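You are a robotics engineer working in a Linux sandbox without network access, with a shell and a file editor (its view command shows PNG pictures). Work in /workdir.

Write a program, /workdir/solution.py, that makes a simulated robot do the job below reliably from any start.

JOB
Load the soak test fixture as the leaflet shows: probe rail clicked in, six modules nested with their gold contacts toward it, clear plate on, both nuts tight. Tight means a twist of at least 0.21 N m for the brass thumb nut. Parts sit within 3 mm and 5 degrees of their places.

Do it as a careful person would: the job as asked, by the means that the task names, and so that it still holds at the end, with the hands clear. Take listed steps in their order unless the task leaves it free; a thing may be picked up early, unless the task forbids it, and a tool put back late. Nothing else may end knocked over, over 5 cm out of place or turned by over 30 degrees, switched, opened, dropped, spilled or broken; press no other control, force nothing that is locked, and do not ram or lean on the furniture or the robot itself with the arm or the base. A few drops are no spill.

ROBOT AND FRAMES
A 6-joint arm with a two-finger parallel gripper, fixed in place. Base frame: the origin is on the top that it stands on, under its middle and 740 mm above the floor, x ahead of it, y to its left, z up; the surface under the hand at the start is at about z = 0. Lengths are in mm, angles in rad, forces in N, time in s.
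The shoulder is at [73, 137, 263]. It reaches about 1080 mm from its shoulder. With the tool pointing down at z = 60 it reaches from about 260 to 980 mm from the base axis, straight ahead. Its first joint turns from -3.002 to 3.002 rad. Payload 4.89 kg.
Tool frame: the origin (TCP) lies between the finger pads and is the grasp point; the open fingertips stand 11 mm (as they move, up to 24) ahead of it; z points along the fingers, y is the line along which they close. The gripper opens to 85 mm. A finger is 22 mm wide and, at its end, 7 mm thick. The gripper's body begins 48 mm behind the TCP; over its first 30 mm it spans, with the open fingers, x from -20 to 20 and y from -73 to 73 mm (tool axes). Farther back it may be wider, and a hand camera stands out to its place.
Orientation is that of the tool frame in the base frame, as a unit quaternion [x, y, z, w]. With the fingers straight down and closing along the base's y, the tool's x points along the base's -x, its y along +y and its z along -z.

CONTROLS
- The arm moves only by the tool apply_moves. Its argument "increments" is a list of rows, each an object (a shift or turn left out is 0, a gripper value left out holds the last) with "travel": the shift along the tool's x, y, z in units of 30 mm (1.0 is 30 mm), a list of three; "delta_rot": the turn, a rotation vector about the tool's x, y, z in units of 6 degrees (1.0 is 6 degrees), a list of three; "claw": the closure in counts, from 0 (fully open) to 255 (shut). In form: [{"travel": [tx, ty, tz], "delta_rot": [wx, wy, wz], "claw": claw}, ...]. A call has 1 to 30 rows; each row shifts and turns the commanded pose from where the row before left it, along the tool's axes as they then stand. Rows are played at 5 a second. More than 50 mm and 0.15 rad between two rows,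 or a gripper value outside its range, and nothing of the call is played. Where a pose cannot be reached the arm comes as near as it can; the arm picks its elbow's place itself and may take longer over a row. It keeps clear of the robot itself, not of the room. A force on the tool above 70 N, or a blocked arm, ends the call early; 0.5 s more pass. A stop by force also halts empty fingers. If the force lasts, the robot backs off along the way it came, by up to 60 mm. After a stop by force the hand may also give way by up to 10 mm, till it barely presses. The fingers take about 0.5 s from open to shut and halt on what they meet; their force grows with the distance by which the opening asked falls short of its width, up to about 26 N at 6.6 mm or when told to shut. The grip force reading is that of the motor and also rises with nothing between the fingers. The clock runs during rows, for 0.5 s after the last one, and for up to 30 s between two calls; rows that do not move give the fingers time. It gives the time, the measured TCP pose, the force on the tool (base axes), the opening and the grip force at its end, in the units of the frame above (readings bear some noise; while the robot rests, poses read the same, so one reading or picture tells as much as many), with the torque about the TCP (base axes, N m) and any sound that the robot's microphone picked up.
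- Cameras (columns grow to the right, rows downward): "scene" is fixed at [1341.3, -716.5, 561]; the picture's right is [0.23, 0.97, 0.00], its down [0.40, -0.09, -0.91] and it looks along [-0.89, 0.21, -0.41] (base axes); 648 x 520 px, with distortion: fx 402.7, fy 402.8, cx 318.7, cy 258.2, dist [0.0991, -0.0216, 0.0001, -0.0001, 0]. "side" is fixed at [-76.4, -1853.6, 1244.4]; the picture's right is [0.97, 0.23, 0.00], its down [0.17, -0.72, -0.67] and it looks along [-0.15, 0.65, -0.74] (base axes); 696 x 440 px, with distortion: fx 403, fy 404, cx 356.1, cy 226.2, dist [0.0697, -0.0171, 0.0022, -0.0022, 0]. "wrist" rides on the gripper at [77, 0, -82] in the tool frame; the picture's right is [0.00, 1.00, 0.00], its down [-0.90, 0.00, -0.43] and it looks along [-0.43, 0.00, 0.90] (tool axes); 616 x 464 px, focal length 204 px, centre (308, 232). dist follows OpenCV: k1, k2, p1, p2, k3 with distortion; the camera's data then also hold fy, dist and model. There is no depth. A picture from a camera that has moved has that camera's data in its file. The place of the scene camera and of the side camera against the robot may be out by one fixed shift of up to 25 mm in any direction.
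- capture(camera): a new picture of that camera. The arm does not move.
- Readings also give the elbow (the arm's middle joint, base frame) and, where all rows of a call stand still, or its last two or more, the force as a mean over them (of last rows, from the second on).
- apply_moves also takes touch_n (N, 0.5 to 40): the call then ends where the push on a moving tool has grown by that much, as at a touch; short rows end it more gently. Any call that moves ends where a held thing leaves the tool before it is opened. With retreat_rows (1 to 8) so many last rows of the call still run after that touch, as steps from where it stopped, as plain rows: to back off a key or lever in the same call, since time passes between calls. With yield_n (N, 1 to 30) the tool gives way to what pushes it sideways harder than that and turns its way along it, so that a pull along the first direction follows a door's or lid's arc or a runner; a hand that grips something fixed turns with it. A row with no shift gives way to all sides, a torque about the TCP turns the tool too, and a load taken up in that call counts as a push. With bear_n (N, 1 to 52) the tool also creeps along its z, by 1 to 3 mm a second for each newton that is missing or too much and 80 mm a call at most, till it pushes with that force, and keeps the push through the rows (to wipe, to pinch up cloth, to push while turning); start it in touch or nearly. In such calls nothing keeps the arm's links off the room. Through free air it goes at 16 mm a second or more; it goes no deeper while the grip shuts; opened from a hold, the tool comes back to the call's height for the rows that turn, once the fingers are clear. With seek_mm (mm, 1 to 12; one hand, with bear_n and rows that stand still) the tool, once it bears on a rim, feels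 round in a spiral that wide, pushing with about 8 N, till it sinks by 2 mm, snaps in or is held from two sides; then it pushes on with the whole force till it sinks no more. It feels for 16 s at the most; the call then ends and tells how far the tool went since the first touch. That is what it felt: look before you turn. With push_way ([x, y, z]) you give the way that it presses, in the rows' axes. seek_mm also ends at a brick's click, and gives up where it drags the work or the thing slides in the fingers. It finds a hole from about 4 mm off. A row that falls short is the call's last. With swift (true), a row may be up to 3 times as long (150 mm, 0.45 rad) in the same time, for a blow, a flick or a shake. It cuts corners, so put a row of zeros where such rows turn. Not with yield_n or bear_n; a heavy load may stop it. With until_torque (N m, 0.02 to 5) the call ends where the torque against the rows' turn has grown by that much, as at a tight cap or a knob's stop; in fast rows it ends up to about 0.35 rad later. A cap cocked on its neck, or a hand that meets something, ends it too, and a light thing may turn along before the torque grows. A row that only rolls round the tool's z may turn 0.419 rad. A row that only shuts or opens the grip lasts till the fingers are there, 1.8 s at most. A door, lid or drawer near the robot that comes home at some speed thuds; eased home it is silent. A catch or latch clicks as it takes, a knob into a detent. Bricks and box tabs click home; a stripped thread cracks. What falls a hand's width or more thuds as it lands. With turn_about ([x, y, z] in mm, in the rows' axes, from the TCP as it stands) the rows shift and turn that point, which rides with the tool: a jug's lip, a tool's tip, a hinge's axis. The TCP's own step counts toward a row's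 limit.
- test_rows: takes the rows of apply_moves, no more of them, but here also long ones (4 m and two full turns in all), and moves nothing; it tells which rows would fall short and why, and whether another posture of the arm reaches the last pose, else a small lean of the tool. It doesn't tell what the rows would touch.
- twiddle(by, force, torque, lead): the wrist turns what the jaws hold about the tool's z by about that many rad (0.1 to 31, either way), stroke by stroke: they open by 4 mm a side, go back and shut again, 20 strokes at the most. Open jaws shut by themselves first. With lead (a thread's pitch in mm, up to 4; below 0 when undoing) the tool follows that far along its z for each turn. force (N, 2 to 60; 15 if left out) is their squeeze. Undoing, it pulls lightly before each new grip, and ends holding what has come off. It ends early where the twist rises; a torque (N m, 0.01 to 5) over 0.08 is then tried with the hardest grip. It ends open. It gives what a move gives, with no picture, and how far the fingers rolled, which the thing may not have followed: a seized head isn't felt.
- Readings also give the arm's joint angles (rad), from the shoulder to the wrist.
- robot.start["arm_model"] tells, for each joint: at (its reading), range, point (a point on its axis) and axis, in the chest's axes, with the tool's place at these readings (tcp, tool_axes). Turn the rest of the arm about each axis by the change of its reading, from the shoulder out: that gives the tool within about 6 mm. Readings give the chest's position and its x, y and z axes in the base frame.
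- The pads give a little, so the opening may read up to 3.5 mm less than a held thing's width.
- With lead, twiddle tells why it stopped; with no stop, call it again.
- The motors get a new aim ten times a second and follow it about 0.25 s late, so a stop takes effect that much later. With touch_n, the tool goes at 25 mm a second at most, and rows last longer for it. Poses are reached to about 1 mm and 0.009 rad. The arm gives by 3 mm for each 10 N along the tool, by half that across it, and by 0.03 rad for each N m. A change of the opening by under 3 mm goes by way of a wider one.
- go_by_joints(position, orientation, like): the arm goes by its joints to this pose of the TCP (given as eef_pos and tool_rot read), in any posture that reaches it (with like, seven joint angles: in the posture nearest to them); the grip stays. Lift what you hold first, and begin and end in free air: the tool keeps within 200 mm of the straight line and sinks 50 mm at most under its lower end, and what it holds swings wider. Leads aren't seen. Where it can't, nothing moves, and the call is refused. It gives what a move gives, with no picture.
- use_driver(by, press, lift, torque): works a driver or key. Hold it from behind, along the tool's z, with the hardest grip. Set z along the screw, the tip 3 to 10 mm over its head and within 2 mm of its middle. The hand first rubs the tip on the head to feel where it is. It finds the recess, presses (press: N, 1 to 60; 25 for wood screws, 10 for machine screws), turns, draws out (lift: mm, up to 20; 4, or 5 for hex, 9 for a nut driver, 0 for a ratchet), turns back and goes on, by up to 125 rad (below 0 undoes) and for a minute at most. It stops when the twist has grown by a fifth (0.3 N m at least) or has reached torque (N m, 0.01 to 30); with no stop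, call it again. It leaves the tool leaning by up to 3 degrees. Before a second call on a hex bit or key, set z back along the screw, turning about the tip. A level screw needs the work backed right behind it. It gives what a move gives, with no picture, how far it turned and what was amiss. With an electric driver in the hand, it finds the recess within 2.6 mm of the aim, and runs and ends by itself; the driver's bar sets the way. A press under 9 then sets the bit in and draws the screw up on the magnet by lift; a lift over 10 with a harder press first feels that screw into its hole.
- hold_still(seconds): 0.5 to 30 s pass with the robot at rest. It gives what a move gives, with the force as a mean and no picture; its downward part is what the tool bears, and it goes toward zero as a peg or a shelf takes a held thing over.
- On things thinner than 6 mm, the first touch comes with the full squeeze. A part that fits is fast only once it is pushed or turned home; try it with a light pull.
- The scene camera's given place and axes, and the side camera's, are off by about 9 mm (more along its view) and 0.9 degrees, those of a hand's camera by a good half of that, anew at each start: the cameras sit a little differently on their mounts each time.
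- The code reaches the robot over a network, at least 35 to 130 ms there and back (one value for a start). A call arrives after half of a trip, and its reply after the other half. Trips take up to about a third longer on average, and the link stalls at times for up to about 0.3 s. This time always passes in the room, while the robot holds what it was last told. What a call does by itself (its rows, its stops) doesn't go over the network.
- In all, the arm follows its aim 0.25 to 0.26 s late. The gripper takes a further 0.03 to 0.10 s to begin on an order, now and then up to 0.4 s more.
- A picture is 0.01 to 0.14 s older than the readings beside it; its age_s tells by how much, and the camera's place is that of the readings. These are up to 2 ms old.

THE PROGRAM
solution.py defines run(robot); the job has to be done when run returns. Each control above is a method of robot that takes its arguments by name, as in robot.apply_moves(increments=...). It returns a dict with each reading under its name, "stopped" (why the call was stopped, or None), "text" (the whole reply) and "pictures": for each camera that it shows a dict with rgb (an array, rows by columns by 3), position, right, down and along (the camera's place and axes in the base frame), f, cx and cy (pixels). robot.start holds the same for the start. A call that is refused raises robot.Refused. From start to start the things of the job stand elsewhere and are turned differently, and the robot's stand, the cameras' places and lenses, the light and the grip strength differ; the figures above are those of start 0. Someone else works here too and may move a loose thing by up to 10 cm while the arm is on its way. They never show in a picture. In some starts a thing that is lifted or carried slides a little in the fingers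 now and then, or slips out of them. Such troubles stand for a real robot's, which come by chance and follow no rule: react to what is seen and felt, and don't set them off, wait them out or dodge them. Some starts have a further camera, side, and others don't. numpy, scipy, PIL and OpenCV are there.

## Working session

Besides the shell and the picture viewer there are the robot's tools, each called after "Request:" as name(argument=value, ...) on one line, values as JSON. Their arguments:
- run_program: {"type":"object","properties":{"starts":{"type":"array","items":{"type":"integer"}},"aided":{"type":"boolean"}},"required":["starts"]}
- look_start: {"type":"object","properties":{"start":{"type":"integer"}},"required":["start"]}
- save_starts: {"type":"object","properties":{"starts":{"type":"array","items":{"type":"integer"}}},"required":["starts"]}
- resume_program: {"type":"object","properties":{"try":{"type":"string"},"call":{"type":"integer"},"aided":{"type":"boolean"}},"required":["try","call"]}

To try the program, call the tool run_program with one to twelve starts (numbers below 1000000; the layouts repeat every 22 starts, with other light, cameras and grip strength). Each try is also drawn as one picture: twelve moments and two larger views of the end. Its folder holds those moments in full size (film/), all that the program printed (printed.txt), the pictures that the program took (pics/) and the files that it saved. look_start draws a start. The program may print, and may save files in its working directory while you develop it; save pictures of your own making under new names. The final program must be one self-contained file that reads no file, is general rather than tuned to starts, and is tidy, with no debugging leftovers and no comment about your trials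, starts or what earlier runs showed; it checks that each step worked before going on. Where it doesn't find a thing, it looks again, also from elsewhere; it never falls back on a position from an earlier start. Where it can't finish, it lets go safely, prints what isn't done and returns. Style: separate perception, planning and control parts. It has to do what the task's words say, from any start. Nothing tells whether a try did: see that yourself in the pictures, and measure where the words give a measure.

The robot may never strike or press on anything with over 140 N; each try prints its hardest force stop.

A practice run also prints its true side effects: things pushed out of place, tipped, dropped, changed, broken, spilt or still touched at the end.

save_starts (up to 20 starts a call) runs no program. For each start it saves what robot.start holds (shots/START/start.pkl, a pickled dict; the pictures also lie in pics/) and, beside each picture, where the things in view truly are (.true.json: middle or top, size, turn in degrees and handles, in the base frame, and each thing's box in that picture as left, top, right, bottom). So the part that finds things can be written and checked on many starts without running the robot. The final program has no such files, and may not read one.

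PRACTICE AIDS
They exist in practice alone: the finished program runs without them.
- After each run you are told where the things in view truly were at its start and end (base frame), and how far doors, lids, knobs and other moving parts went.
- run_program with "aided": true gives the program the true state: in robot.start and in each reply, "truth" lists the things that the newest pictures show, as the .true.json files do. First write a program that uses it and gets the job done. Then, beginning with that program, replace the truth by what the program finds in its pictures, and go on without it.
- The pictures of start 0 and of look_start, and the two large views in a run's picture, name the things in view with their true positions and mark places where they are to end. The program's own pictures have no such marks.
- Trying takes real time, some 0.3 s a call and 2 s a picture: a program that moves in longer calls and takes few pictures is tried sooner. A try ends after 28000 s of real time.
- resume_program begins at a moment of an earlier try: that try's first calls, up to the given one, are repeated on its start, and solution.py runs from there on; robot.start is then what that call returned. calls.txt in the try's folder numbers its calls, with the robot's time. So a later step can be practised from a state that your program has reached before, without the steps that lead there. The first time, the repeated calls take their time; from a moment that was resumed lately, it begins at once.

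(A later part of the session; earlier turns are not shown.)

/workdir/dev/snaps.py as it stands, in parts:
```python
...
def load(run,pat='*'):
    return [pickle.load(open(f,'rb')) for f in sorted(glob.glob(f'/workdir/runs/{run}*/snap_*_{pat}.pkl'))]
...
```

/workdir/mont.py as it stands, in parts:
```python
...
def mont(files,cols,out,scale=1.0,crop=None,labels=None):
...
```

```bash
cd /workdir; ls; ls runs; cat runs/011_start1/printed.txt | head -150
```

```text
dev
mont.py
pics
runs
shots
solution.py
start0
tmp
003_start1
004_start1
005_start1
006_start1
007_start1
008_start1
009_start1
010_start1
011_start1
grip 50 t 110.5 p [582.5, -108.6, 122.6] d [-1.4  1.5 -1.4] [0.2 0.2 0.3] F [-0.1, 0.3, 0.3] T [-0.02, -0.01, 0.0] o 50.4 0.0 {'mean force': [-0.24, -0.06, 0.02]}
fine1 [ 0.2  0.2 -0.3] t 113.4 p [584.1, -109.9, 33.7] d [-2.1  0.5 -1.2] [0.2 0.2 0.3] F [-0.4, -0.5, -0.1] T [0.0, 0.01, 0.02] o 50.4 0.0 {}
grip 0 t 114.9 p [584.1, -109.9, 33.8] d [-2.1  0.5 -1.1] [0.2 0.2 0.3] F [1.0, -0.3, 1.3] T [0.0, -0.01, 0.03] o 25.2 27.8 {'mean force': [0.1, 0.2, 0.13]}
go t 117.0 p [582.6, -109.7, 123.9] d [-1.3  0.4 -0.1] [0.2 0.2 0.3] F [-0.3, -0.1, 0.5] T [0.0, 0.0, 0.02] o 25.2 27.9 {'mean force': [-0.48, 0.04, -0.17]}
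fine4 [ 0.3 -0.4  0.3] t 126.5 p [420.3, -322.9, 64.3] d [ 0.   0.4 -0.8] [0.1 0.2 0.3] F [-0.1, -0.2, 0.1] T [0.03, 0.0, 0.0] o 25.2 27.5 {}
   truth {'name': 'silver sensor module', 'centre': [420.0, -317.0, 44.0], 'size': [32.0, 40.0, 28.0], 'yaw': -179.0, 'tilt': 0, 'foot_top_z': [31.0, 58.0]}
ins t 129.6 p [420.1, -322.5, 49.7] d [0.1 0.  3.7] [0.1 0.2 0.2] F [0.7, 0.5, 0.6] T [0.01, -0.02, -0.03] o 25.2 27.8 {'stopped': "stopped in row 12: the force on the tool changed by as much as was asked; the commanded pose now lies on the row's line, as far along as the tool got", 'stopped in row 12': "the force on the tool changed by as much as was asked; the commanded pose now lies on the row's line, as far along as the tool got"}
go t 130.7 p [420.1, -322.5, 49.8] d [0.  0.  0.1] [ 0.  -0.   0.2] F [-0.4, 0.4, 0.4] T [0.01, -0.01, -0.01] o 25.2 27.9 {'mean force': [0.19, -0.46, 0.32]}
   truth {'name': 'silver sensor module', 'centre': [420.0, -317.0, 30.0], 'size': [32.0, 40.0, 28.0], 'yaw': -179.0, 'tilt': 0, 'foot_top_z': [16.0, 44.0]}
push t 132.2 p [420.1, -322.4, 49.7] d [0.  0.1 3. ] [-0.1 -0.1  0. ] F [-0.6, -1.0, 7.5] T [0.07, 0.05, 0.0] o 25.2 27.1 {'mean force': [-0.42, -1.43, 7.52]}
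go t 133.4 p [420.1, -322.4, 49.7] d [0.  0.1 0.5] [-0.1 -0.2 -0. ] F [0.3, -2.9, 2.5] T [-0.01, 0.04, -0.07] o 25.2 28.0 {'mean force': [0.26, -2.74, 2.42]}
grip 38 t 134.3 p [419.8, -321.2, 48.5] d [-0.3  1.3 -0.7] [-0.1 -0.2 -0. ] F [-0.1, 0.5, -1.0] T [0.03, -0.02, 0.0] o 38.1 0.0 {'mean force': [-0.16, -0.5, 0.71]}
go t 135.3 p [420.6, -321.2, 120.1] d [0.6 1.3 0.1] [ 0.1 -0.2 -0. ] F [-0.4, 0.4, 0.3] T [0.0, 0.03, -0.01] o 38.1 0.0 {}
   truth {'name': 'silver sensor module', 'centre': [420.0, -317.0, 30.0], 'size': [32.0, 40.0, 28.0], 'yaw': -180.0, 'tilt': 0, 'foot_top_z': [16.0, 44.0]}
grip 50 t 140.5 p [634.1, -140.9, 123.9] d [-0.1 -0.1 -0.1] [ 0.1 -0.1 -0. ] F [-0.6, -0.2, -0.9] T [0.0, 0.01, -0.01] o 50.5 0.0 {'mean force': [-0.06, 0.18, 0.1]}
fine7 [-2.3 -5.1  1.9] t 148.5 p [657.7, -123.1, 35.9] d [0. 0. 0.] [0. 0. 0.] F [-1.0, -0.3, -0.1] T [0.02, 0.02, -0.03] o 50.5 0.1 {'out of reach, approached as far as the arm can': 'row 1 (row 1: joint 6 at its end (1 is at the shoulder); short by 4.0 mm and 0.017 rad)'}
grip 0 t 149.6 p [656.9, -122.9, 36.5] d [-0.8  0.2  0.6] [0. 0. 0.] F [-0.2, 0.4, 0.6] T [0.03, 0.03, -0.04] o 29.8 27.9 {'mean force': [-0.19, -0.02, 0.64]}
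go t 152.4 p [660.8, -117.7, 124.3] d [0.8 0.3 0.3] [ 0.1 -0.   0.5] F [-0.7, -0.2, 0.1] T [-0.05, 0.05, 0.01] o 29.8 28.3 {'mean force': [-0.17, -0.27, -0.26]}
fine2 [-0.1 -0.3  0.2] t 161.3 p [479.9, -317.8, 64.2] d [-1.1  1.4  0.6] [-0.   0.3 -0.2] F [-0.3, 0.1, -0.8] T [0.0, -0.03, 0.02] o 29.8 27.6 {}
   truth {'name': 'silver sensor module', 'centre': [478.0, -315.0, 41.0], 'size': [32.0, 40.0, 28.0], 'yaw': 177.0, 'tilt': 1, 'foot_top_z': [28.0, 55.0]}
ins t 162.7 p [480.1, -318.9, 63.3] d [ 0.1 -1.4 17.3] [ 0.2  0.1 -0.3] F [-0.4, -0.9, 0.2] T [0.03, 0.0, 0.01] o 25.1 27.4 {'stopped': "stopped in row 4: the force on the tool changed by as much as was asked; the commanded pose now lies on the row's line, as far along as the tool got", 'stopped in row 4': "the force on the tool changed by as much as was asked; the commanded pose now lies on the row's line, as far along as the tool got"}
go t 163.9 p [480.1, -318.9, 63.3] d [0. 0. 0.] [0. 0. 0.] F [-0.4, -0.1, 0.5] T [0.01, 0.03, -0.01] o 25.1 27.9 {'mean force': [0.14, 0.07, 0.28]}
   truth {'name': 'silver sensor module', 'centre': [480.0, -314.0, 40.0], 'size': [32.0, 40.0, 28.0], 'yaw': 179.0, 'tilt': 4, 'foot_top_z': [25.0, 56.0]}
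push t 165.4 p [479.8, -319.1, 62.9] d [-0.3 -0.2  2.6] [ 0.2 -0.2 -0. ] F [1.2, 0.0, 7.3] T [0.19, 0.01, -0.02] o 25.1 27.7 {'mean force': [1.41, 0.12, 6.38]}
go t 166.5 p [479.8, -319.0, 63.1] d [-0.3 -0.1  0.3] [0. 0. 0.] F [-0.5, -0.2, 0.8] T [0.05, 0.01, 0.03] o 25.1 27.5 {'mean force': [-0.02, -0.29, 0.45]}
grip 38 t 167.5 p [479.8, -318.9, 63.0] d [-0.3  0.   0.2] [0. 0. 0.] F [-0.3, -1.2, -0.1] T [-0.01, 0.03, 0.0] o 37.8 0.0 {'mean force': [-0.17, -0.29, 0.23]}
go t 168.5 p [478.6, -315.3, 119.9] d [-1.4  2.2 -0.1] [-0.2 -0.2 -0. ] F [-0.7, 0.2, 0.2] T [0.02, -0.02, 0.0] o 37.8 0.1 {}
   truth {'name': 'silver sensor module', 'centre': [480.0, -317.0, 35.0], 'size': [32.0, 40.0, 28.0], 'yaw': 179.0, 'tilt': 18, 'foot_top_z': [16.0, 54.0]}
grip 50 t 172.1 p [791.7, -119.5, 122.6] d [-2.8  0.  -1.4] [-0.3 -0.1  0.2] F [-0.6, 0.3, 0.5] T [0.05, -0.02, 0.02] o 50.0 0.0 {'mean force': [-0.1, -0.06, 0.16]}
fine2 [ 0.2 -0.3 -0.1] t 176.1 p [794.7, -119.8, 33.9] d [-2.   0.5 -0. ] [-0.3 -0.1  0.2] F [0.6, -0.4, -0.6] T [0.01, -0.02, 0.0] o 50.0 0.0 {}
grip 0 t 177.7 p [794.7, -119.8, 34.1] d [-2.   0.5  0.2] [-0.3 -0.1  0.2] F [-0.2, 0.0, -0.3] T [0.0, 0.0, 0.0] o 24.6 27.4 {'mean force': [-0.07, -0.01, 0.26]}
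go t 179.7 p [793.4, -117.0, 120.8] d [-1.1  2.5 -3.2] [-0.3 -0.1  0.2] F [-0.5, 0.0, -0.9] T [-0.02, 0.01, 0.02] o 24.6 28.3 {'mean force': [-0.1, -0.17, -0.37]}
fine1 [-0.1  0.4  0.3] t 185.0 p [541.9, -322.1, 64.3] d [-0.1  0.8 -1. ] [-0.1 -0.1  0.4] F [-0.4, -0.3, -1.1] T [-0.02, -0.03, 0.0] o 24.6 28.0 {}
   truth {'name': 'silver sensor module', 'centre': [542.0, -317.0, 44.0], 'size': [32.0, 40.0, 28.0], 'yaw': -180.0, 'tilt': 1, 'foot_top_z': [30.0, 58.0]}
ins t 187.6 p [540.8, -322.6, 54.6] d [-1.2 -0.1  8.6] [-0.3 -0.   0.3] F [-0.7, 0.9, 0.3] T [-0.02, 0.01, 0.02] o 24.6 28.4 {'stopped': "stopped in row 9: the force on the tool changed by as much as was asked; the commanded pose now lies on the row's line, as far along as the tool got", 'stopped in row 9': "the force on the tool changed by as much as was asked; the commanded pose now lies on the row's line, as far along as the tool got"}
go t 188.8 p [541.1, -322.5, 54.7] d [0.3 0.1 0.1] [ 0.1  0.1 -0. ] F [-2.4, 0.2, 1.3] T [-0.02, 0.08, -0.05] o 24.6 27.2 {'mean force': [-2.0, -0.01, 0.54]}
   truth {'name': 'silver sensor module', 'centre': [541.0, -318.0, 35.0], 'size': [32.0, 40.0, 28.0], 'yaw': -180.0, 'tilt': 0, 'foot_top_z': [21.0, 49.0]}
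push t 190.3 p [540.9, -322.6, 54.5] d [0.1 0.  2.9] [-0.1  0.1 -0. ] F [-4.1, 0.5, 6.5] T [0.01, 0.07, -0.04] o 24.6 28.4 {'mean force': [-4.15, 0.9, 5.57]}
go t 191.4 p [540.7, -322.6, 54.5] d [-0.1  0.   0.4] [0. 0. 0.] F [-1.5, 0.5, 1.0] T [0.0, 0.02, 0.0] o 24.6 28.2 {'mean force': [-1.23, 0.06, 0.62]}
grip 38 t 192.4 p [541.7, -322.7, 54.7] d [ 0.9 -0.1  0.6] [0. 0. 0.] F [0.1, 0.0, 0.9] T [-0.01, 0.03, 0.0] o 38.1 0.1 {'mean force': [-0.12, 0.29, 0.05]}
go t 193.3 p [542.6, -322.2, 120.7] d [0.6 0.3 0.7] [ 0.  -0.2  0. ] F [-0.1, -0.1, -0.5] T [-0.01, 0.0, 0.02] o 38.1 0.1 {}
   truth {'name': 'silver sensor module', 'centre': [540.0, -317.0, 30.0], 'size': [32.0, 40.0, 28.0], 'yaw': 180.0, 'tilt': 0, 'foot_top_z': [16.0, 44.0]}
grip 50 t 196.0 p [535.1, -440.5, 124.9] d [ 0.8 -0.7  0.9] [-0.1 -0.2  0. ] F [-0.5, -0.3, -0.7] T [-0.05, 0.01, 0.0] o 50.5 0.0 {'mean force': [0.1, 0.04, 0.11]}
fine3 [-0.3  0.1  0.4] t 200.8 p [534.0, -439.7, 34.4] d [0.8 0.1 0.9] [-0.1 -0.2  0. ] F [0.7, -0.4, 0.1] T [0.0, 0.02, -0.01] o 50.5 0.1 {}
grip 0 t 202.4 p [534.0, -439.6, 34.5] d [0.8 0.2 1. ] [-0.  -0.3  0. ] F [-0.5, 0.1, -0.1] T [-0.02, 0.01, -0.02] o 25.2 27.5 {'mean force': [0.13, 0.09, 0.07]}
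go t 204.4 p [535.1, -439.3, 124.6] d [0.8 0.5 0.6] [-0.1 -0.2  0. ] F [-0.2, -0.6, -0.2] T [0.01, 0.01, -0.03] o 25.2 27.4 {'mean force': [0.06, 0.14, -0.06]}
fine2 [-0.4  0.3  0.3] t 210.3 p [419.6, -225.2, 64.3] d [ 0.6  1.  -0.9] [0.1 0.1 0.1] F [0.2, 0.3, 0.0] T [-0.03, -0.02, 0.02] o 25.2 27.4 {}
   truth {'name': 'silver sensor module', 'centre': [420.0, -230.0, 44.0], 'size': [32.0, 40.0, 28.0], 'yaw': 0.0, 'tilt': 0, 'foot_top_z': [30.0, 58.0]}
ins t 211.9 p [420.1, -224.8, 60.2] d [ 0.1  0.7 14.2] [0.1 0.1 0.1] F [0.4, 0.4, -0.1] T [-0.03, -0.03, 0.03] o 25.2 27.9 {'stopped': "stopped in row 5: the force on the tool changed by as much as was asked; the commanded pose now lies on the row's line, as far along as the tool got", 'stopped in row 5': "the force on the tool changed by as much as was asked; the commanded pose now lies on the row's line, as far along as the tool got"}
go t 213.1 p [420.1, -224.8, 60.2] d [0. 0. 0.] [0. 0. 0.] F [-0.7, -0.8, -0.2] T [0.01, 0.04, -0.03] o 25.2 28.1 {'mean force': [-0.33, 0.08, -0.29]}
   truth {'name': 'silver sensor module', 'centre': [420.0, -230.0, 40.0], 'size': [32.0, 40.0, 28.0], 'yaw': 0.0, 'tilt': 0, 'foot_top_z': [26.0, 54.0]}
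push t 214.6 p [420.2, -225.0, 60.0] d [ 0.1 -0.2  2.8] [ 0.2 -0.1  0.1] F [-2.2, 0.5, 7.6] T [0.13, -0.05, 0.0] o 25.2 27.3 {'mean force': [-1.6, 0.9, 8.54]}
go t 215.8 p [420.4, -225.6, 59.7] d [ 0.3 -0.8  0. ] [-0.1 -0.1 -0.1] F [0.2, -2.4, 1.4] T [-0.03, -0.02, -0.01] o 25.2 27.5 {'mean force': [0.26, -1.53, 1.96]}
grip 38 t 216.9 p [420.2, -225.1, 59.4] d [ 0.1 -0.3 -0.3] [-0.1 -0.1 -0.1] F [0.5, 0.4, -0.7] T [0.02, 0.05, -0.02] o 38.4 0.0 {'mean force': [0.15, -0.77, 0.42]}
go t 217.9 p [420.1, -225.3, 119.9] d [ 0.1  0.2 -0.1] [-0.2 -0.2 -0.1] F [-0.2, -0.5, 0.4] T [-0.01, -0.02, 0.0] o 38.4 0.1 {}
   truth {'name': 'silver sensor module', 'centre': [420.0, -232.0, 30.0], 'size': [32.0, 40.0, 28.0], 'yaw': 0.0, 'tilt': 0, 'foot_top_z': [16.0, 44.0]}
grip 45 t 222.8 p [134.9, -300.0, 149.1] d [-0.1  0.  -0.9] [-0.2 -0.1 -0. ] F [-0.9, 0.6, -0.1] T [0.01, -0.04, 0.01] o 45.3 0.2 {'mean force': [0.04, -0.02, 0.24]}
go t 223.8 p [134.5, -271.0, 89.4] d [-0.5  0.  -1.6] [-0.2 -0.1 -0. ] F [0.0, -0.9, 0.7] T [-0.01, -0.03, 0.0] o 45.3 0.0 {}
fine7 [-0.2  1.1 35.9] t 230.7 p [134.8, -269.9, 76.9] d [0. 0. 0.] [0. 0. 0.] F [0.6, -0.3, 0.1] T [0.0, -0.02, -0.01] o 45.3 0.1 {'out of reach, approached as far as the arm can': "row 1 (row 1: the arm would meet the robot's body; short by 26.0 mm and 0.0 rad)"}
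grip 0 t 231.9 p [134.8, -269.9, 76.9] d [0. 0. 0.] [0. 0. 0.] F [0.4, 0.1, 0.2] T [0.02, 0.0, 0.01] o 0.0 19.9 {'mean force': [-0.22, 0.15, -0.09]}
go t 234.0 p [134.6, -273.0, 141.7] d [-0.4 -2.   0.7] [0. 0. 0.] F [0.1, 0.2, 0.1] T [-0.02, -0.04, 0.01] o 0.0 19.8 {'mean force': [-0.11, 0.28, 0.57]}
   truth {'name': 'clear hold-down plate', 'centre': [135.0, -271.0, 19.0], 'size': [260.0, 112.0, 38.0], 'yaw': 179.0, 'tilt': 0, 'foot_top_z': [0.0, 38.0]}
go t 238.2 p [481.5, -277.1, 139.7] d [ 1.5 -2.1 -0.3] [ 0.   0.1 -0.1] F [0.8, -0.2, -0.2] T [0.02, -0.02, -0.01] o 0.0 20.2 {}
fine2 [ 0.1 -0.3  0.2] t 241.1 p [480.1, -275.3, 110.2] d [ 0.2 -2.   0.1] [ 0.   0.  -0.1] F [0.3, -0.5, -0.7] T [0.01, 0.03, -0.01] o 0.0 20.1 {}
   truth {'name': 'clear hold-down plate', 'centre': [135.0, -271.0, 19.0], 'size': [260.0, 112.0, 38.0], 'yaw': 179.0, 'tilt': 0, 'foot_top_z': [0.0, 38.0]}
ins t 245.8 p [480.6, -277.6, 81.3] d [ 0.6 -2.6  0.3] [ 0.   0.  -0.1] F [-0.2, 0.0, -0.2] T [0.02, -0.02, -0.02] o 0.0 20.1 {}
go t 247.0 p [480.6, -277.6, 81.3] d [ 0.6 -2.6  0.3] [ 0.  -0.1 -0.1] F [0.8, -0.4, -0.1] T [0.02, 0.0, -0.02] o 0.0 19.8 {'mean force': [-0.07, 0.1, 0.04]}
   truth {'name': 'clear hold-down plate', 'centre': [135.0, -271.0, 19.0], 'size': [260.0, 112.0, 38.0], 'yaw': 179.0, 'tilt': 0, 'foot_top_z': [0.0, 38.0]}
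grip 45 t 248.2 p [480.6, -277.6, 81.2] d [ 0.6 -2.6  0.2] [ 0.   0.  -0.1] F [-0.3, 1.1, 0.2] T [0.0, 0.03, 0.02] o 45.6 0.0 {'mean force': [-0.14, 0.17, 0.17]}
go t 249.2 p [479.9, -278.1, 153.8] d [-0.1 -3.1 -1.2] [ 0.  -0.1 -0.1] F [0.0, 0.5, 1.4] T [0.02, 0.0, 0.0] o 45.6 0.0 {}
   truth {'name': 'clear hold-down plate', 'centre': [135.0, -271.0, 19.0], 'size': [260.0, 112.0, 38.0], 'yaw': 179.0, 'tilt': 0, 'foot_top_z': [0.0, 38.0]}
grip 50 t 253.8 p [457.2, -173.1, 145.8] d [ 1.2 -3.1 -0.2] [ 0.  0. -0.] F [0.4, -0.4, 0.4] T [-0.02, 0.0, 0.0] o 50.5 0.1 {'mean force': [-0.09, 0.22, 0.02]}
go t 255.2 p [456.5, -171.7, 46.4] d [ 0.5 -1.7  0.4] [ 0.1  0.1 -0. ] F [-0.5, 0.5, 0.3] T [0.0, 0.0, 0.0] o 50.5 0.1 {}
fine7 [-0.5  0.3  0.7] t 264.2 p [455.5, -169.7, 26.7] d [ 0.3 -2.4  1. ] [ 0.  0. -0.] F [0.3, 0.8, -0.4] T [0.03, 0.01, 0.01] o 50.5 0.0 {}
grip 0 t 265.3 p [455.4, -169.6, 26.7] d [ 0.2 -2.3  1. ] [ 0.  0. -0.] F [-0.3, 0.0, 0.2] T [0.01, 0.01, -0.01] o 28.0 27.9 {'mean force': [0.1, 0.14, 0.49]}
go t 267.7 p [456.6, -173.0, 145.5] d [ 0.6 -3.  -0.5] [ 0.  0. -0.] F [-0.2, -0.7, -1.0] T [0.02, 0.03, -0.03] o 28.0 27.6 {'mean force': [-0.24, -0.05, -0.42]}
fine7 [-0.2  0.5  0.3] t 277.8 p [595.8, -274.5, 100.3] d [ 0.4 -3.6  0.2] [ 0.  0. -0.] F [0.9, -0.7, -0.7] T [-0.01, 0.01, 0.0] o 28.0 28.1 {}
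   truth {'name': 'brass thumb nut', 'centre': [596.0, -275.0, 81.0], 'size': [28.0, 28.0, 14.0], 'yaw': 27.0, 'tilt': 1, 'foot_top_z': [73.0, 88.0]}
ins t 280.6 p [596.1, -274.9, 92.1] d [0.1 0.1 8.1] [ 0.2  0.  -0. ] F [-0.5, 0.1, -0.7] T [0.01, -0.02, 0.0] o 28.0 27.4 {'stopped': "stopped in row 11: the force on the tool changed by as much as was asked; the commanded pose now lies on the row's line, as far along as the tool got", 'stopped in row 11': "the force on the tool changed by as much as was asked; the commanded pose now lies on the row's line, as far along as the tool got"}
go t 281.8 p [596.1, -275.0, 92.1] d [ 0.  -0.1  0. ] [ 0.1 -0.1 -0. ] F [2.7, 4.0, 0.0] T [0.06, -0.02, -0.02] o 28.0 27.0 {'mean force': [1.91, 2.82, 0.32]}
   truth {'name': 'brass thumb nut', 'centre': [596.0, -275.0, 72.0], 'size': [28.0, 28.0, 14.0], 'yaw': 25.0, 'tilt': 0, 'foot_top_z': [65.0, 79.0]}
```

```bash
cd /workdir; cat solution.py; cat dev/geo.py; cat dev/snaps.py; cat mont.py
```

```text
import numpy as np, pickle, json
from scipy.spatial.transform import Rotation as Rot
D=np.radians
def Rz(a): return Rot.from_euler('z',a).as_matrix()
def down(yaw): return Rz(yaw)@np.diag([-1.,1,-1])
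class Arm:
    def __init__(s,robot):
        s.r=robot; s.take(robot.start); s.sync(); s.n=0
    def take(s,rep,tag=None):
        s.rep=rep
        s.p=np.array(rep['eef_pos'],float); s.R=Rot.from_quat(rep['tool_rot']).as_matrix()
        if tag:
            extra={k:v for k,v in rep.items() if k not in('text','pictures','truth','t','eef_pos','tool_rot','ft_force','ft_torque','opening','grip_force','joint angles','elbow','chest position','chest axes',"joints allow a turn about the tool's z of") and v is not None}
            print(tag,'t',rep['t'],'p',rep['eef_pos'],'d',(s.p-s.cp).round(1),np.degrees(Rot.from_matrix(s.R@s.cR.T).as_rotvec()).round(1),'F',rep['ft_force'],'T',rep['ft_torque'],'o',rep['opening'],rep['grip_force'],extra)
        return rep
    def sync(s): s.cp,s.cR=s.p.copy(),s.R.copy()
    def rows(s,p,R,step=45,astep=0.14):
        rv=Rot.from_matrix(s.cR.T@R).as_rotvec()
        n=int(max(1,np.ceil(np.linalg.norm(p-s.cp)/step),np.ceil(np.linalg.norm(rv)/astep)))
        out=[];Rk=s.cR
        for k in range(n):
            out.append({'travel':(Rk.T@(p-s.cp)/n/30).tolist(),'delta_rot':(rv/n/D(6)).tolist()})
            Rk=Rk@Rot.from_rotvec(rv/n).as_matrix()
        return out
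    def go(s,p,R=None,step=45,still=0,tag='go',**kw):
        p=np.array(p,float);R=s.cR if R is None else R
        rows=s.rows(p,R,step)+[{}]*still
        s.cp,s.cR=p,R
        for i in range(0,len(rows),30):
            rep=s.take(s.r.apply_moves(increments=rows[i:i+30],**kw),tag)
            if rep['stopped'] or 'out of reach' in rep['text']: s.sync();break
        if 'bear_n' in kw: s.sync()
        return rep
    def fine(s,p,R=None,tol=0.5):
        p=np.array(p,float);R=s.cR if R is None else R
        s.go(p,R,still=1,tag=None)
        for i in range(8):
            e=p-s.p
            if np.abs(e[:2]).max()<tol and abs(e[2])<1: break
            s.go(s.cp+0.7*e,R,still=1,tag=None)
        s.take(s.rep,f'fine{i} {(s.p-p).round(1)}')
    def by(s,d,**kw): return s.go(s.cp+d,**kw)
    def grip(s,w,n=1):
        c=int(np.clip(round((85-w)*255/85.5),0,255)) if w>0 else 255
        return s.take(s.r.apply_moves(increments=[{'claw':c}]*n),f'grip {w}')
    def snap(s,name=None):
        rep=s.r.capture(camera='wrist'); s.n+=1
        pickle.dump({'rep':rep,'arm':{k:v for k,v in s.rep.items() if k!='pictures'}},open(f'snap_{s.n:03d}_{name}.pkl','wb'))
        if 'truth' in rep: s.truth=rep['truth']
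        return rep
    def tell(s,name,near):
        T=[t for t in s.truth if name in t['name']]
        if T:
            t=min(T,key=lambda t:np.linalg.norm(np.array(t['centre'][:2])-near[:2])); print('   truth',t)
def run(robot):
    a=Arm(robot)
    F=np.array([480,-275,0.])
    cur=[0]
    def travel(p,y):
        n=int(abs(y-cur[0])/1.5)+1; p0=a.cp.copy()
        for k in range(1,n+1): a.go(p0+(np.array(p)-p0)*k/n,down(cur[0]+(y-cur[0])*k/n),tag=None)
        cur[0]=y
    def wrap(y): return (y+220)%360-220
    for (m,ym,nx,side,gy,s,off) in [((580,-107,0),-128,-60,-1,5,1,(0,0)),((660,-118,0),54,0,-1,0,1,(0,0)),((791,-116,0),-135,60,-1,5,1,(2,0)),((537,-444,0),33,-60,1,5,-1,(0,2))]:
        m=np.array(m,float); g=m+Rz(D(ym))@[0,gy,34]
        y=D(wrap(ym+90*s)); travel(g+[0,0,90],y); a.grip(50); a.go(g+[0,0,20],tag=None); a.fine(g,tol=0.7); a.snap('pre'); a.grip(0); a.snap('held')
        a.go(g+[0,0,90],step=20,still=2)
        yn=0 if side>0 else 180
        t=F+[nx,side*42.5,16]+Rz(D(yn))@[0,gy,34]+[*off,0]
        travel(t+[0,0,70],D(wrap(yn+90*s))); a.go(t+[0,0,20],step=20,tag=None); a.fine(t+[0,0,14]); a.snap('held'); a.tell('module',t)
        a.go(t+[0,0,-4],step=1.5,touch_n=6,tag='ins'); a.by([0,0,0],still=2); a.snap('in'); a.tell('module',t)
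        a.by([0,0,-3],step=1.5,still=2,tag='push'); a.by([0,0,2.5],still=2)
        a.grip(38); a.go(t+[0,0,70]); a.snap('done'); a.tell('module',t)
    # plate
    g=np.array([135,-271,41.]); travel([135,-300,150],D(-1)); a.grip(45); a.go(g+[0,0,50]); a.fine(g); a.snap('pre'); a.grip(0); a.snap('held')
    a.go(g+[0,0,100],step=15,still=2);a.snap('held'); a.tell('plate',g)
    t=F+[0,0,44+41]; a.go(t+[0,0,55],down(0),step=20); a.fine(t+[0,0,25]); a.snap('held'); a.tell('plate',t)
    a.go(t+[0,0,-4],step=1.5,touch_n=8,tag='ins'); a.by([0,0,0],still=2); a.snap('in'); a.tell('plate',t)
    a.grip(45); a.go(t+[0,0,70]); a.snap('done'); a.tell('plate',t); cur[0]=0
    g=np.array([456,-170,26.]); travel(g+[0,0,120],D(-90)); a.grip(50); a.go(g+[0,0,20]); a.fine(g); a.snap('pre'); a.grip(0); a.snap('held')
    a.go(g+[0,0,120],step=20,still=2)
    t=F+[116,0,68+26]; travel(t+[0,0,30],D(-90)); a.fine(t+[0,0,6]); a.snap('held'); a.tell('nut',t)
    a.go(t+[0,0,-10],step=1,touch_n=5,tag='ins'); a.by([0,0,0],still=2); a.snap('in'); a.tell('nut',t)
import numpy as np,cv2
from scipy.spatial.transform import Rotation as Rot
class View:
    def __init__(s,pic,cal=np.zeros(7)):
        s.pic=pic; s.rgb=pic['rgb']; s.set(cal)
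    def set(s,cal):
        p=s.pic
        R=np.array([p['right'],p['down'],p['along']],float).T
        u,_,v=np.linalg.svd(R);R=u@v
        s.c=np.array(p['position'],float)+R@cal[:3]; s.R=R@Rot.from_rotvec(cal[3:6]).as_matrix()
        s.f=p['f']*(1+(cal[6] if len(cal)>6 else 0)); s.pp=np.array([p['cx'],p['cy']])-0.5
        return s
    def proj(s,P):
        q=(np.asarray(P,float)-s.c)@s.R
        return q[...,:2]/q[...,2:]*s.f+s.pp
    def ray(s,uv):
        uv=np.asarray(uv,float)
        d=np.concatenate([(uv-s.pp)/s.f,np.ones(uv.shape[:-1]+(1,))],-1)
        return d@s.R.T
    def hit(s,uv,z):
        d=s.ray(uv); return s.c+d*((z-s.c[2])/d[...,2:])
    def ortho(s,o,ex,ey,xr,yr,res,interp=cv2.INTER_CUBIC):
        xs=np.arange(xr[0],xr[1]+1e-6,res); ys=np.arange(yr[1],yr[0]-1e-6,-res)
        P=np.array(o,float)+xs[None,:,None]*np.array(ex,float)+ys[:,None,None]*np.array(ey,float)
        uv=s.proj(P).astype(np.float32)
        return cv2.remap(s.rgb,uv[...,0],uv[...,1],interp)
def grid(im,xr,yr,res,step=10):
    im=np.ascontiguousarray(im[...,::-1])
    for x in np.arange(np.ceil(xr[0]/step)*step,xr[1]+.01,step):
        u=int(round((x-xr[0])/res)); cv2.line(im,(u,0),(u,8),(0,255,255),1); cv2.putText(im,f'{x:g}',(u-8,20),0,0.35,(0,255,255),1)
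        for y in np.arange(np.ceil(yr[0]/step)*step,yr[1]+.01,step):
            v=int(round((yr[1]-y)/res)); cv2.circle(im,(u,v),1,(0,0,255),-1)
    for y in np.arange(np.ceil(yr[0]/step)*step,yr[1]+.01,step):
        v=int(round((yr[1]-y)/res)); cv2.line(im,(0,v),(8,v),(0,255,255),1); cv2.putText(im,f'{y:g}',(10,v+4),0,0.35,(0,255,255),1)
    return im
from scipy.ndimage import map_coordinates
def Rz(a): return Rot.from_euler('z',a).as_matrix()
def edge_find(view,img,P,N,rng,pol=1):
    """P: 3d points, N: 3d outward normals; returns uv found, image normal, strength"""
    uv=view.proj(P); T=np.cross([0,0,1.],N)
    t=view.proj(P+T)-uv; t/=np.linalg.norm(t,axis=1)[:,None]
    n=np.stack([t[:,1],-t[:,0]],1); n*=np.sign(((view.proj(P+N)-uv)*n).sum(1))[:,None]
    s=np.arange(-rng-1,rng+1.01,0.25)
    prof=0
    for k in (-1,0,1):
        q=uv[:,None]+s[None,:,None]*n[:,None]+k*t[:,None]
        prof=prof+map_coordinates(img,[q[...,1],q[...,0]],order=1,mode='nearest')/3
    g=prof[:,6:]-prof[:,:-6]; g=g*pol if pol else abs(g); sm=s[3:-3]
    k=np.clip(g.argmax(1),1,g.shape[1]-2); i=np.arange(len(k))
    w=np.maximum(g-0.6*g[i,k][:,None],0)*(abs(sm[None]-sm[k][:,None])<1.3)
    off=(w*sm).sum(1)/np.maximum(w.sum(1),1e-9)
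    ok=(uv[:,0]>4)&(uv[:,0]<611)&(uv[:,1]>4)&(uv[:,1]<459)
    return uv+off[:,None]*n,n,g[i,k]*ok
import pickle,glob,numpy as np,cv2,sys
sys.path.insert(0,'/workdir')
from mont import mont
def load(run,pat='*'):
    return [pickle.load(open(f,'rb')) for f in sorted(glob.glob(f'/workdir/runs/{run}*/snap_*_{pat}.pkl'))]
def bgr(s): return np.ascontiguousarray(s['rep']['pictures']['wrist']['rgb'][...,::-1])
import sys,cv2,numpy as np
def mont(files,cols,out,scale=1.0,crop=None,labels=None):
    ims=[]
    for i,f in enumerate(files):
        im=cv2.imread(f) if isinstance(f,str) else f
        if crop: im=im[crop[1]:crop[3],crop[0]:crop[2]]
        im=cv2.resize(im,None,fx=scale,fy=scale,interpolation=cv2.INTER_CUBIC if scale>1 else cv2.INTER_AREA)
        cv2.putText(im,str(labels[i]) if labels else (f[-28:] if isinstance(f,str) else str(i)),(3,12),0,0.4,(0,255,255),1)
        ims.append(im)
    h=max(i.shape[0] for i in ims);w=max(i.shape[1] for i in ims)
    rows=(len(ims)+cols-1)//cols
    M=np.zeros((rows*h,cols*w,3),np.uint8)
    for k,i in enumerate(ims):
        M[k//cols*h:k//cols*h+i.shape[0],k%cols*w:k%cols*w+i.shape[1]]=i
    cv2.imwrite(out,M)
if __name__=='__main__':
    mont(sys.argv[4:],int(sys.argv[2]),sys.argv[1],float(sys.argv[3]))
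```

```bash
cd /workdir; python -c "
import pickle,json
for k in (0,1,2):
    s=pickle.load(open(f'shots/{k}/start.pkl','rb'))
    print(s.keys())
    print(json.dumps(s['arm_model']))
    print(s['text'])
    print({a:b for a,b in s.items() if a not in ('pictures','text','arm_model','truth')})
"; ls shots/1 shots/1/pics; cat runs/011_start1/calls.txt | tail -50 | cut -c1-250
```

```text
dict_keys(['stopped', 'text', 't', 'eef_pos', 'tool_rot', 'ft_force', 'ft_torque', 'opening', 'grip_force', 'joint angles', 'elbow', 'chest position', 'chest axes', 'pictures', 'arm_model'])
{"at": [-0.09669, -0.19792, 0.0, 2.16246, 1.96454, 1.5708, -0.09669], "range": [[-2.96706, 2.96706], [-1.65806, 1.95477], [0.0, 0.0], [0.03491, 2.86234], [-1.15192, 4.76475], [-2.96706, 2.96706], [-3.05433, 3.05433]], "point": [[60.0, 0.0, 0.0], [73.3, 137.4, 0.0], [73.3, 137.4, 0.0], [-22.5, 15.0, 416.7], [337.8, -19.9, 266.4], [350.1, 106.5, 266.4], [449.6, 96.8, 166.4]], "axis": [[0.0, 0.0, 1.0], [0.0966, 0.9953, 0.0], [0.0, 0.0, 0.0], [0.0966, 0.9953, 0.0], [-0.0966, -0.9953, 0.0], [-0.9953, 0.0966, -0.0001], [0.0, -0.0001, -1.0]], "slides": [false, false, false, false, false, false, false], "tcp": [449.6, 96.8, 24.3], "tool_axes": [[-1.0, 0.0, 0.0], [0.0, 1.0, -0.0001], [0.0, -0.0001, -1.0]]}
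t: 0.0
eef_pos: [449.8, 96.9, 287.2]
tool_rot: [0.0, 1.0, 0.0, 0.0]
ft_force: [0.0, 0.1, -0.2]
ft_torque: [0.03, -0.01, -0.01]
opening: 85.1
grip_force: 0.1
joint angles: [-0.096, -0.197, 0.0, 2.162, 1.965, 1.571, -0.096]
elbow: [-24.4, 14.4, 679.8]
chest position: [-0.0, 0.0, 263.1]
chest axes: [[1.0, 0.0002, 0.0], [-0.0002, 1.0, 0.0], [0.0, 0.0, 1.0]]
{'stopped': None, 't': 0.0, 'eef_pos': [449.8, 96.9, 287.2], 'tool_rot': [0.0, 1.0, 0.0, 0.0], 'ft_force': [0.0, 0.1, -0.2], 'ft_torque': [0.03, -0.01, -0.01], 'opening': 85.1, 'grip_force': 0.1, 'joint angles': [-0.096, -0.197, 0.0, 2.162, 1.965, 1.571, -0.096], 'elbow': [-24.4, 14.4, 679.8], 'chest position': [-0.0, 0.0, 263.1], 'chest axes': [[1.0, 0.0002, 0.0], [-0.0002, 1.0, 0.0], [0.0, 0.0, 1.0]]}
dict_keys(['stopped', 'text', 't', 'eef_pos', 'tool_rot', 'ft_force', 'ft_torque', 'opening', 'grip_force', 'joint angles', 'elbow', 'chest position', 'chest axes', 'pictures', 'arm_model'])
{"at": [-1.07861, 0.10751, 0.0, 1.89805, 2.00573, 1.57115, -1.07984], "range": [[-2.96706, 2.96706], [-1.65806, 1.95477], [0.0, 0.0], [0.03491, 2.86234], [-1.15192, 4.76475], [-2.96706, 2.96706], [-3.05433, 3.05433]], "point": [[60.0, 0.0, 0.0], [181.6, 65.2, 0.0], [181.6, 65.2, 0.0], [87.7, -36.9, 422.6], [255.7, -350.2, 257.5], [367.6, -290.2, 257.5], [414.9, -378.4, 157.6]], "axis": [[0.0, 0.0, 1.0], [0.8813, 0.4725, 0.0], [0.0, 0.0, 0.0], [0.8813, 0.4725, 0.0], [-0.8813, -0.4725, 0.0], [-0.4725, 0.8813, -0.0004], [-0.0002, -0.0005, -1.0]], "slides": [false, false, false, false, false, false, false], "tcp": [414.8, -378.5, 15.5], "tool_axes": [[-1.0, -0.0011, 0.0002], [-0.0011, 1.0, -0.0005], [-0.0002, -0.0005, -1.0]]}
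t: 0.0
eef_pos: [415.0, -378.2, 278.6]
tool_rot: [-0.001, 1.0, 0.0, 0.0]
ft_force: [0.2, -0.9, 0.1]
ft_torque: [0.0, 0.0, 0.0]
opening: 85.2
grip_force: 0.1
joint angles: [-1.079, 0.108, 0.0, 1.897, 2.005, 1.571, -1.08]
elbow: [86.6, -36.1, 685.9]
chest position: [0.1, -0.1, 263.2]
chest axes: [[1.0, 0.0004, 0.0], [-0.0004, 1.0, 0.0], [0.0, 0.0, 1.0]]
{'stopped': None, 't': 0.0, 'eef_pos': [415.0, -378.2, 278.6], 'tool_rot': [-0.001, 1.0, 0.0, 0.0], 'ft_force': [0.2, -0.9, 0.1], 'ft_torque': [0.0, 0.0, 0.0], 'opening': 85.2, 'grip_force': 0.1, 'joint angles': [-1.079, 0.108, 0.0, 1.897, 2.005, 1.571, -1.08], 'elbow': [86.6, -36.1, 685.9], 'chest position': [0.1, -0.1, 263.2], 'chest axes': [[1.0, 0.0004, 0.0], [-0.0004, 1.0, 0.0], [0.0, 0.0, 1.0]]}
dict_keys(['stopped', 'text', 't', 'eef_pos', 'tool_rot', 'ft_force', 'ft_torque', 'opening', 'grip_force', 'joint angles', 'elbow', 'chest position', 'chest axes', 'pictures', 'arm_model'])
{"at": [-0.66043, -0.04294, 0.0, 1.95739, 1.9148, 1.57115, -0.66096], "range": [[-2.96706, 2.96706], [-1.65806, 1.95477], [0.0, 0.0], [0.03491, 2.86234], [-1.15192, 4.76475], [-2.96706, 2.96706], [-3.05433, 3.05433]], "point": [[60.0, 0.0, 0.0], [144.7, 109.0, 0.0], [144.7, 109.0, 0.0], [49.9, 16.7, 424.6], [341.4, -209.7, 292.6], [419.3, -109.4, 292.6], [498.3, -170.8, 192.6]], "axis": [[0.0, 0.0, 1.0], [0.6134, 0.7898, 0.0], [0.0, 0.0, 0.0], [0.6134, 0.7898, 0.0], [-0.6134, -0.7898, 0.0], [-0.7898, 0.6134, -0.0004], [0.0001, -0.0006, -1.0]], "slides": [false, false, false, false, false, false, false], "tcp": [498.3, -170.9, 50.6], "tool_axes": [[-1.0, -0.0006, -0.0001], [-0.0006, 1.0, -0.0006], [0.0001, -0.0006, -1.0]]}
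t: 0.0
eef_pos: [498.3, -170.7, 313.4]
tool_rot: [-0.001, 1.0, 0.0, 0.0]
ft_force: [0.2, -0.6, -0.5]
ft_torque: [0.02, -0.02, 0.0]
opening: 85.0
grip_force: 0.0
joint angles: [-0.66, -0.044, 0.0, 1.957, 1.915, 1.571, -0.661]
elbow: [49.7, 21.5, 687.0]
chest position: [-0.1, 0.1, 263.0]
chest axes: [[1.0, 0.0004, 0.0], [-0.0004, 1.0, 0.0], [0.0, 0.0, 1.0]]
{'stopped': None, 't': 0.0, 'eef_pos': [498.3, -170.7, 313.4], 'tool_rot': [-0.001, 1.0, 0.0, 0.0], 'ft_force': [0.2, -0.6, -0.5], 'ft_torque': [0.02, -0.02, 0.0], 'opening': 85.0, 'grip_force': 0.0, 'joint angles': [-0.66, -0.044, 0.0, 1.957, 1.915, 1.571, -0.661], 'elbow': [49.7, 21.5, 687.0], 'chest position': [-0.1, 0.1, 263.0], 'chest axes': [[1.0, 0.0004, 0.0], [-0.0004, 1.0, 0.0], [0.0, 0.0, 1.0]]}
shots/1:
pics
start.pkl

shots/1/pics:
000_scene.json
000_scene.png
000_scene.true.json
000_side.json
000_side.png
000_side.true.json
000_wrist.json
000_wrist.png
000_wrist.true.json
198 229.2 s apply_moves
199 229.9 s apply_moves
200 230.7 s apply_moves
201 230.8 s capture
202 231.9 s apply_moves
203 232.0 s capture
204 234.0 s apply_moves
205 234.0 s capture
206 238.2 s apply_moves
207 239.2 s apply_moves
208 240.2 s apply_moves
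209 241.1 s apply_moves
210 241.2 s capture
211 245.8 s apply_moves
212 247.0 s apply_moves
213 247.1 s capture
214 248.2 s apply_moves
215 249.2 s apply_moves
216 249.3 s capture
217 251.1 s apply_moves
218 252.9 s apply_moves
219 253.8 s apply_moves
220 255.2 s apply_moves
221 256.2 s apply_moves
222 257.2 s apply_moves
223 258.1 s apply_moves
224 259.1 s apply_moves
225 260.3 s apply_moves
226 261.3 s apply_moves
227 262.2 s apply_moves
228 263.2 s apply_moves
229 264.2 s apply_moves
230 264.3 s capture
231 265.3 s apply_moves
232 265.3 s capture
233 267.7 s apply_moves
234 269.1 s apply_moves
235 270.1 s apply_moves
236 271.0 s apply_moves
237 272.0 s apply_moves
238 272.9 s apply_moves
239 273.9 s apply_moves
240 274.9 s apply_moves
241 275.9 s apply_moves
242 276.9 s apply_moves
243 277.8 s apply_moves
244 277.9 s capture
245 280.6 s apply_moves
246 281.8 s apply_moves
247 281.9 s capture
```

```bash
cd /workdir; python -c "
from mont import mont
import glob
fs=[f for k in (0,1,2,3) for f in sorted(glob.glob(f'shots/{k}/pics/*scene.png'))]
mont(fs,2,'tmp/a.png',1.3)
"
```

```text
(no output)
```

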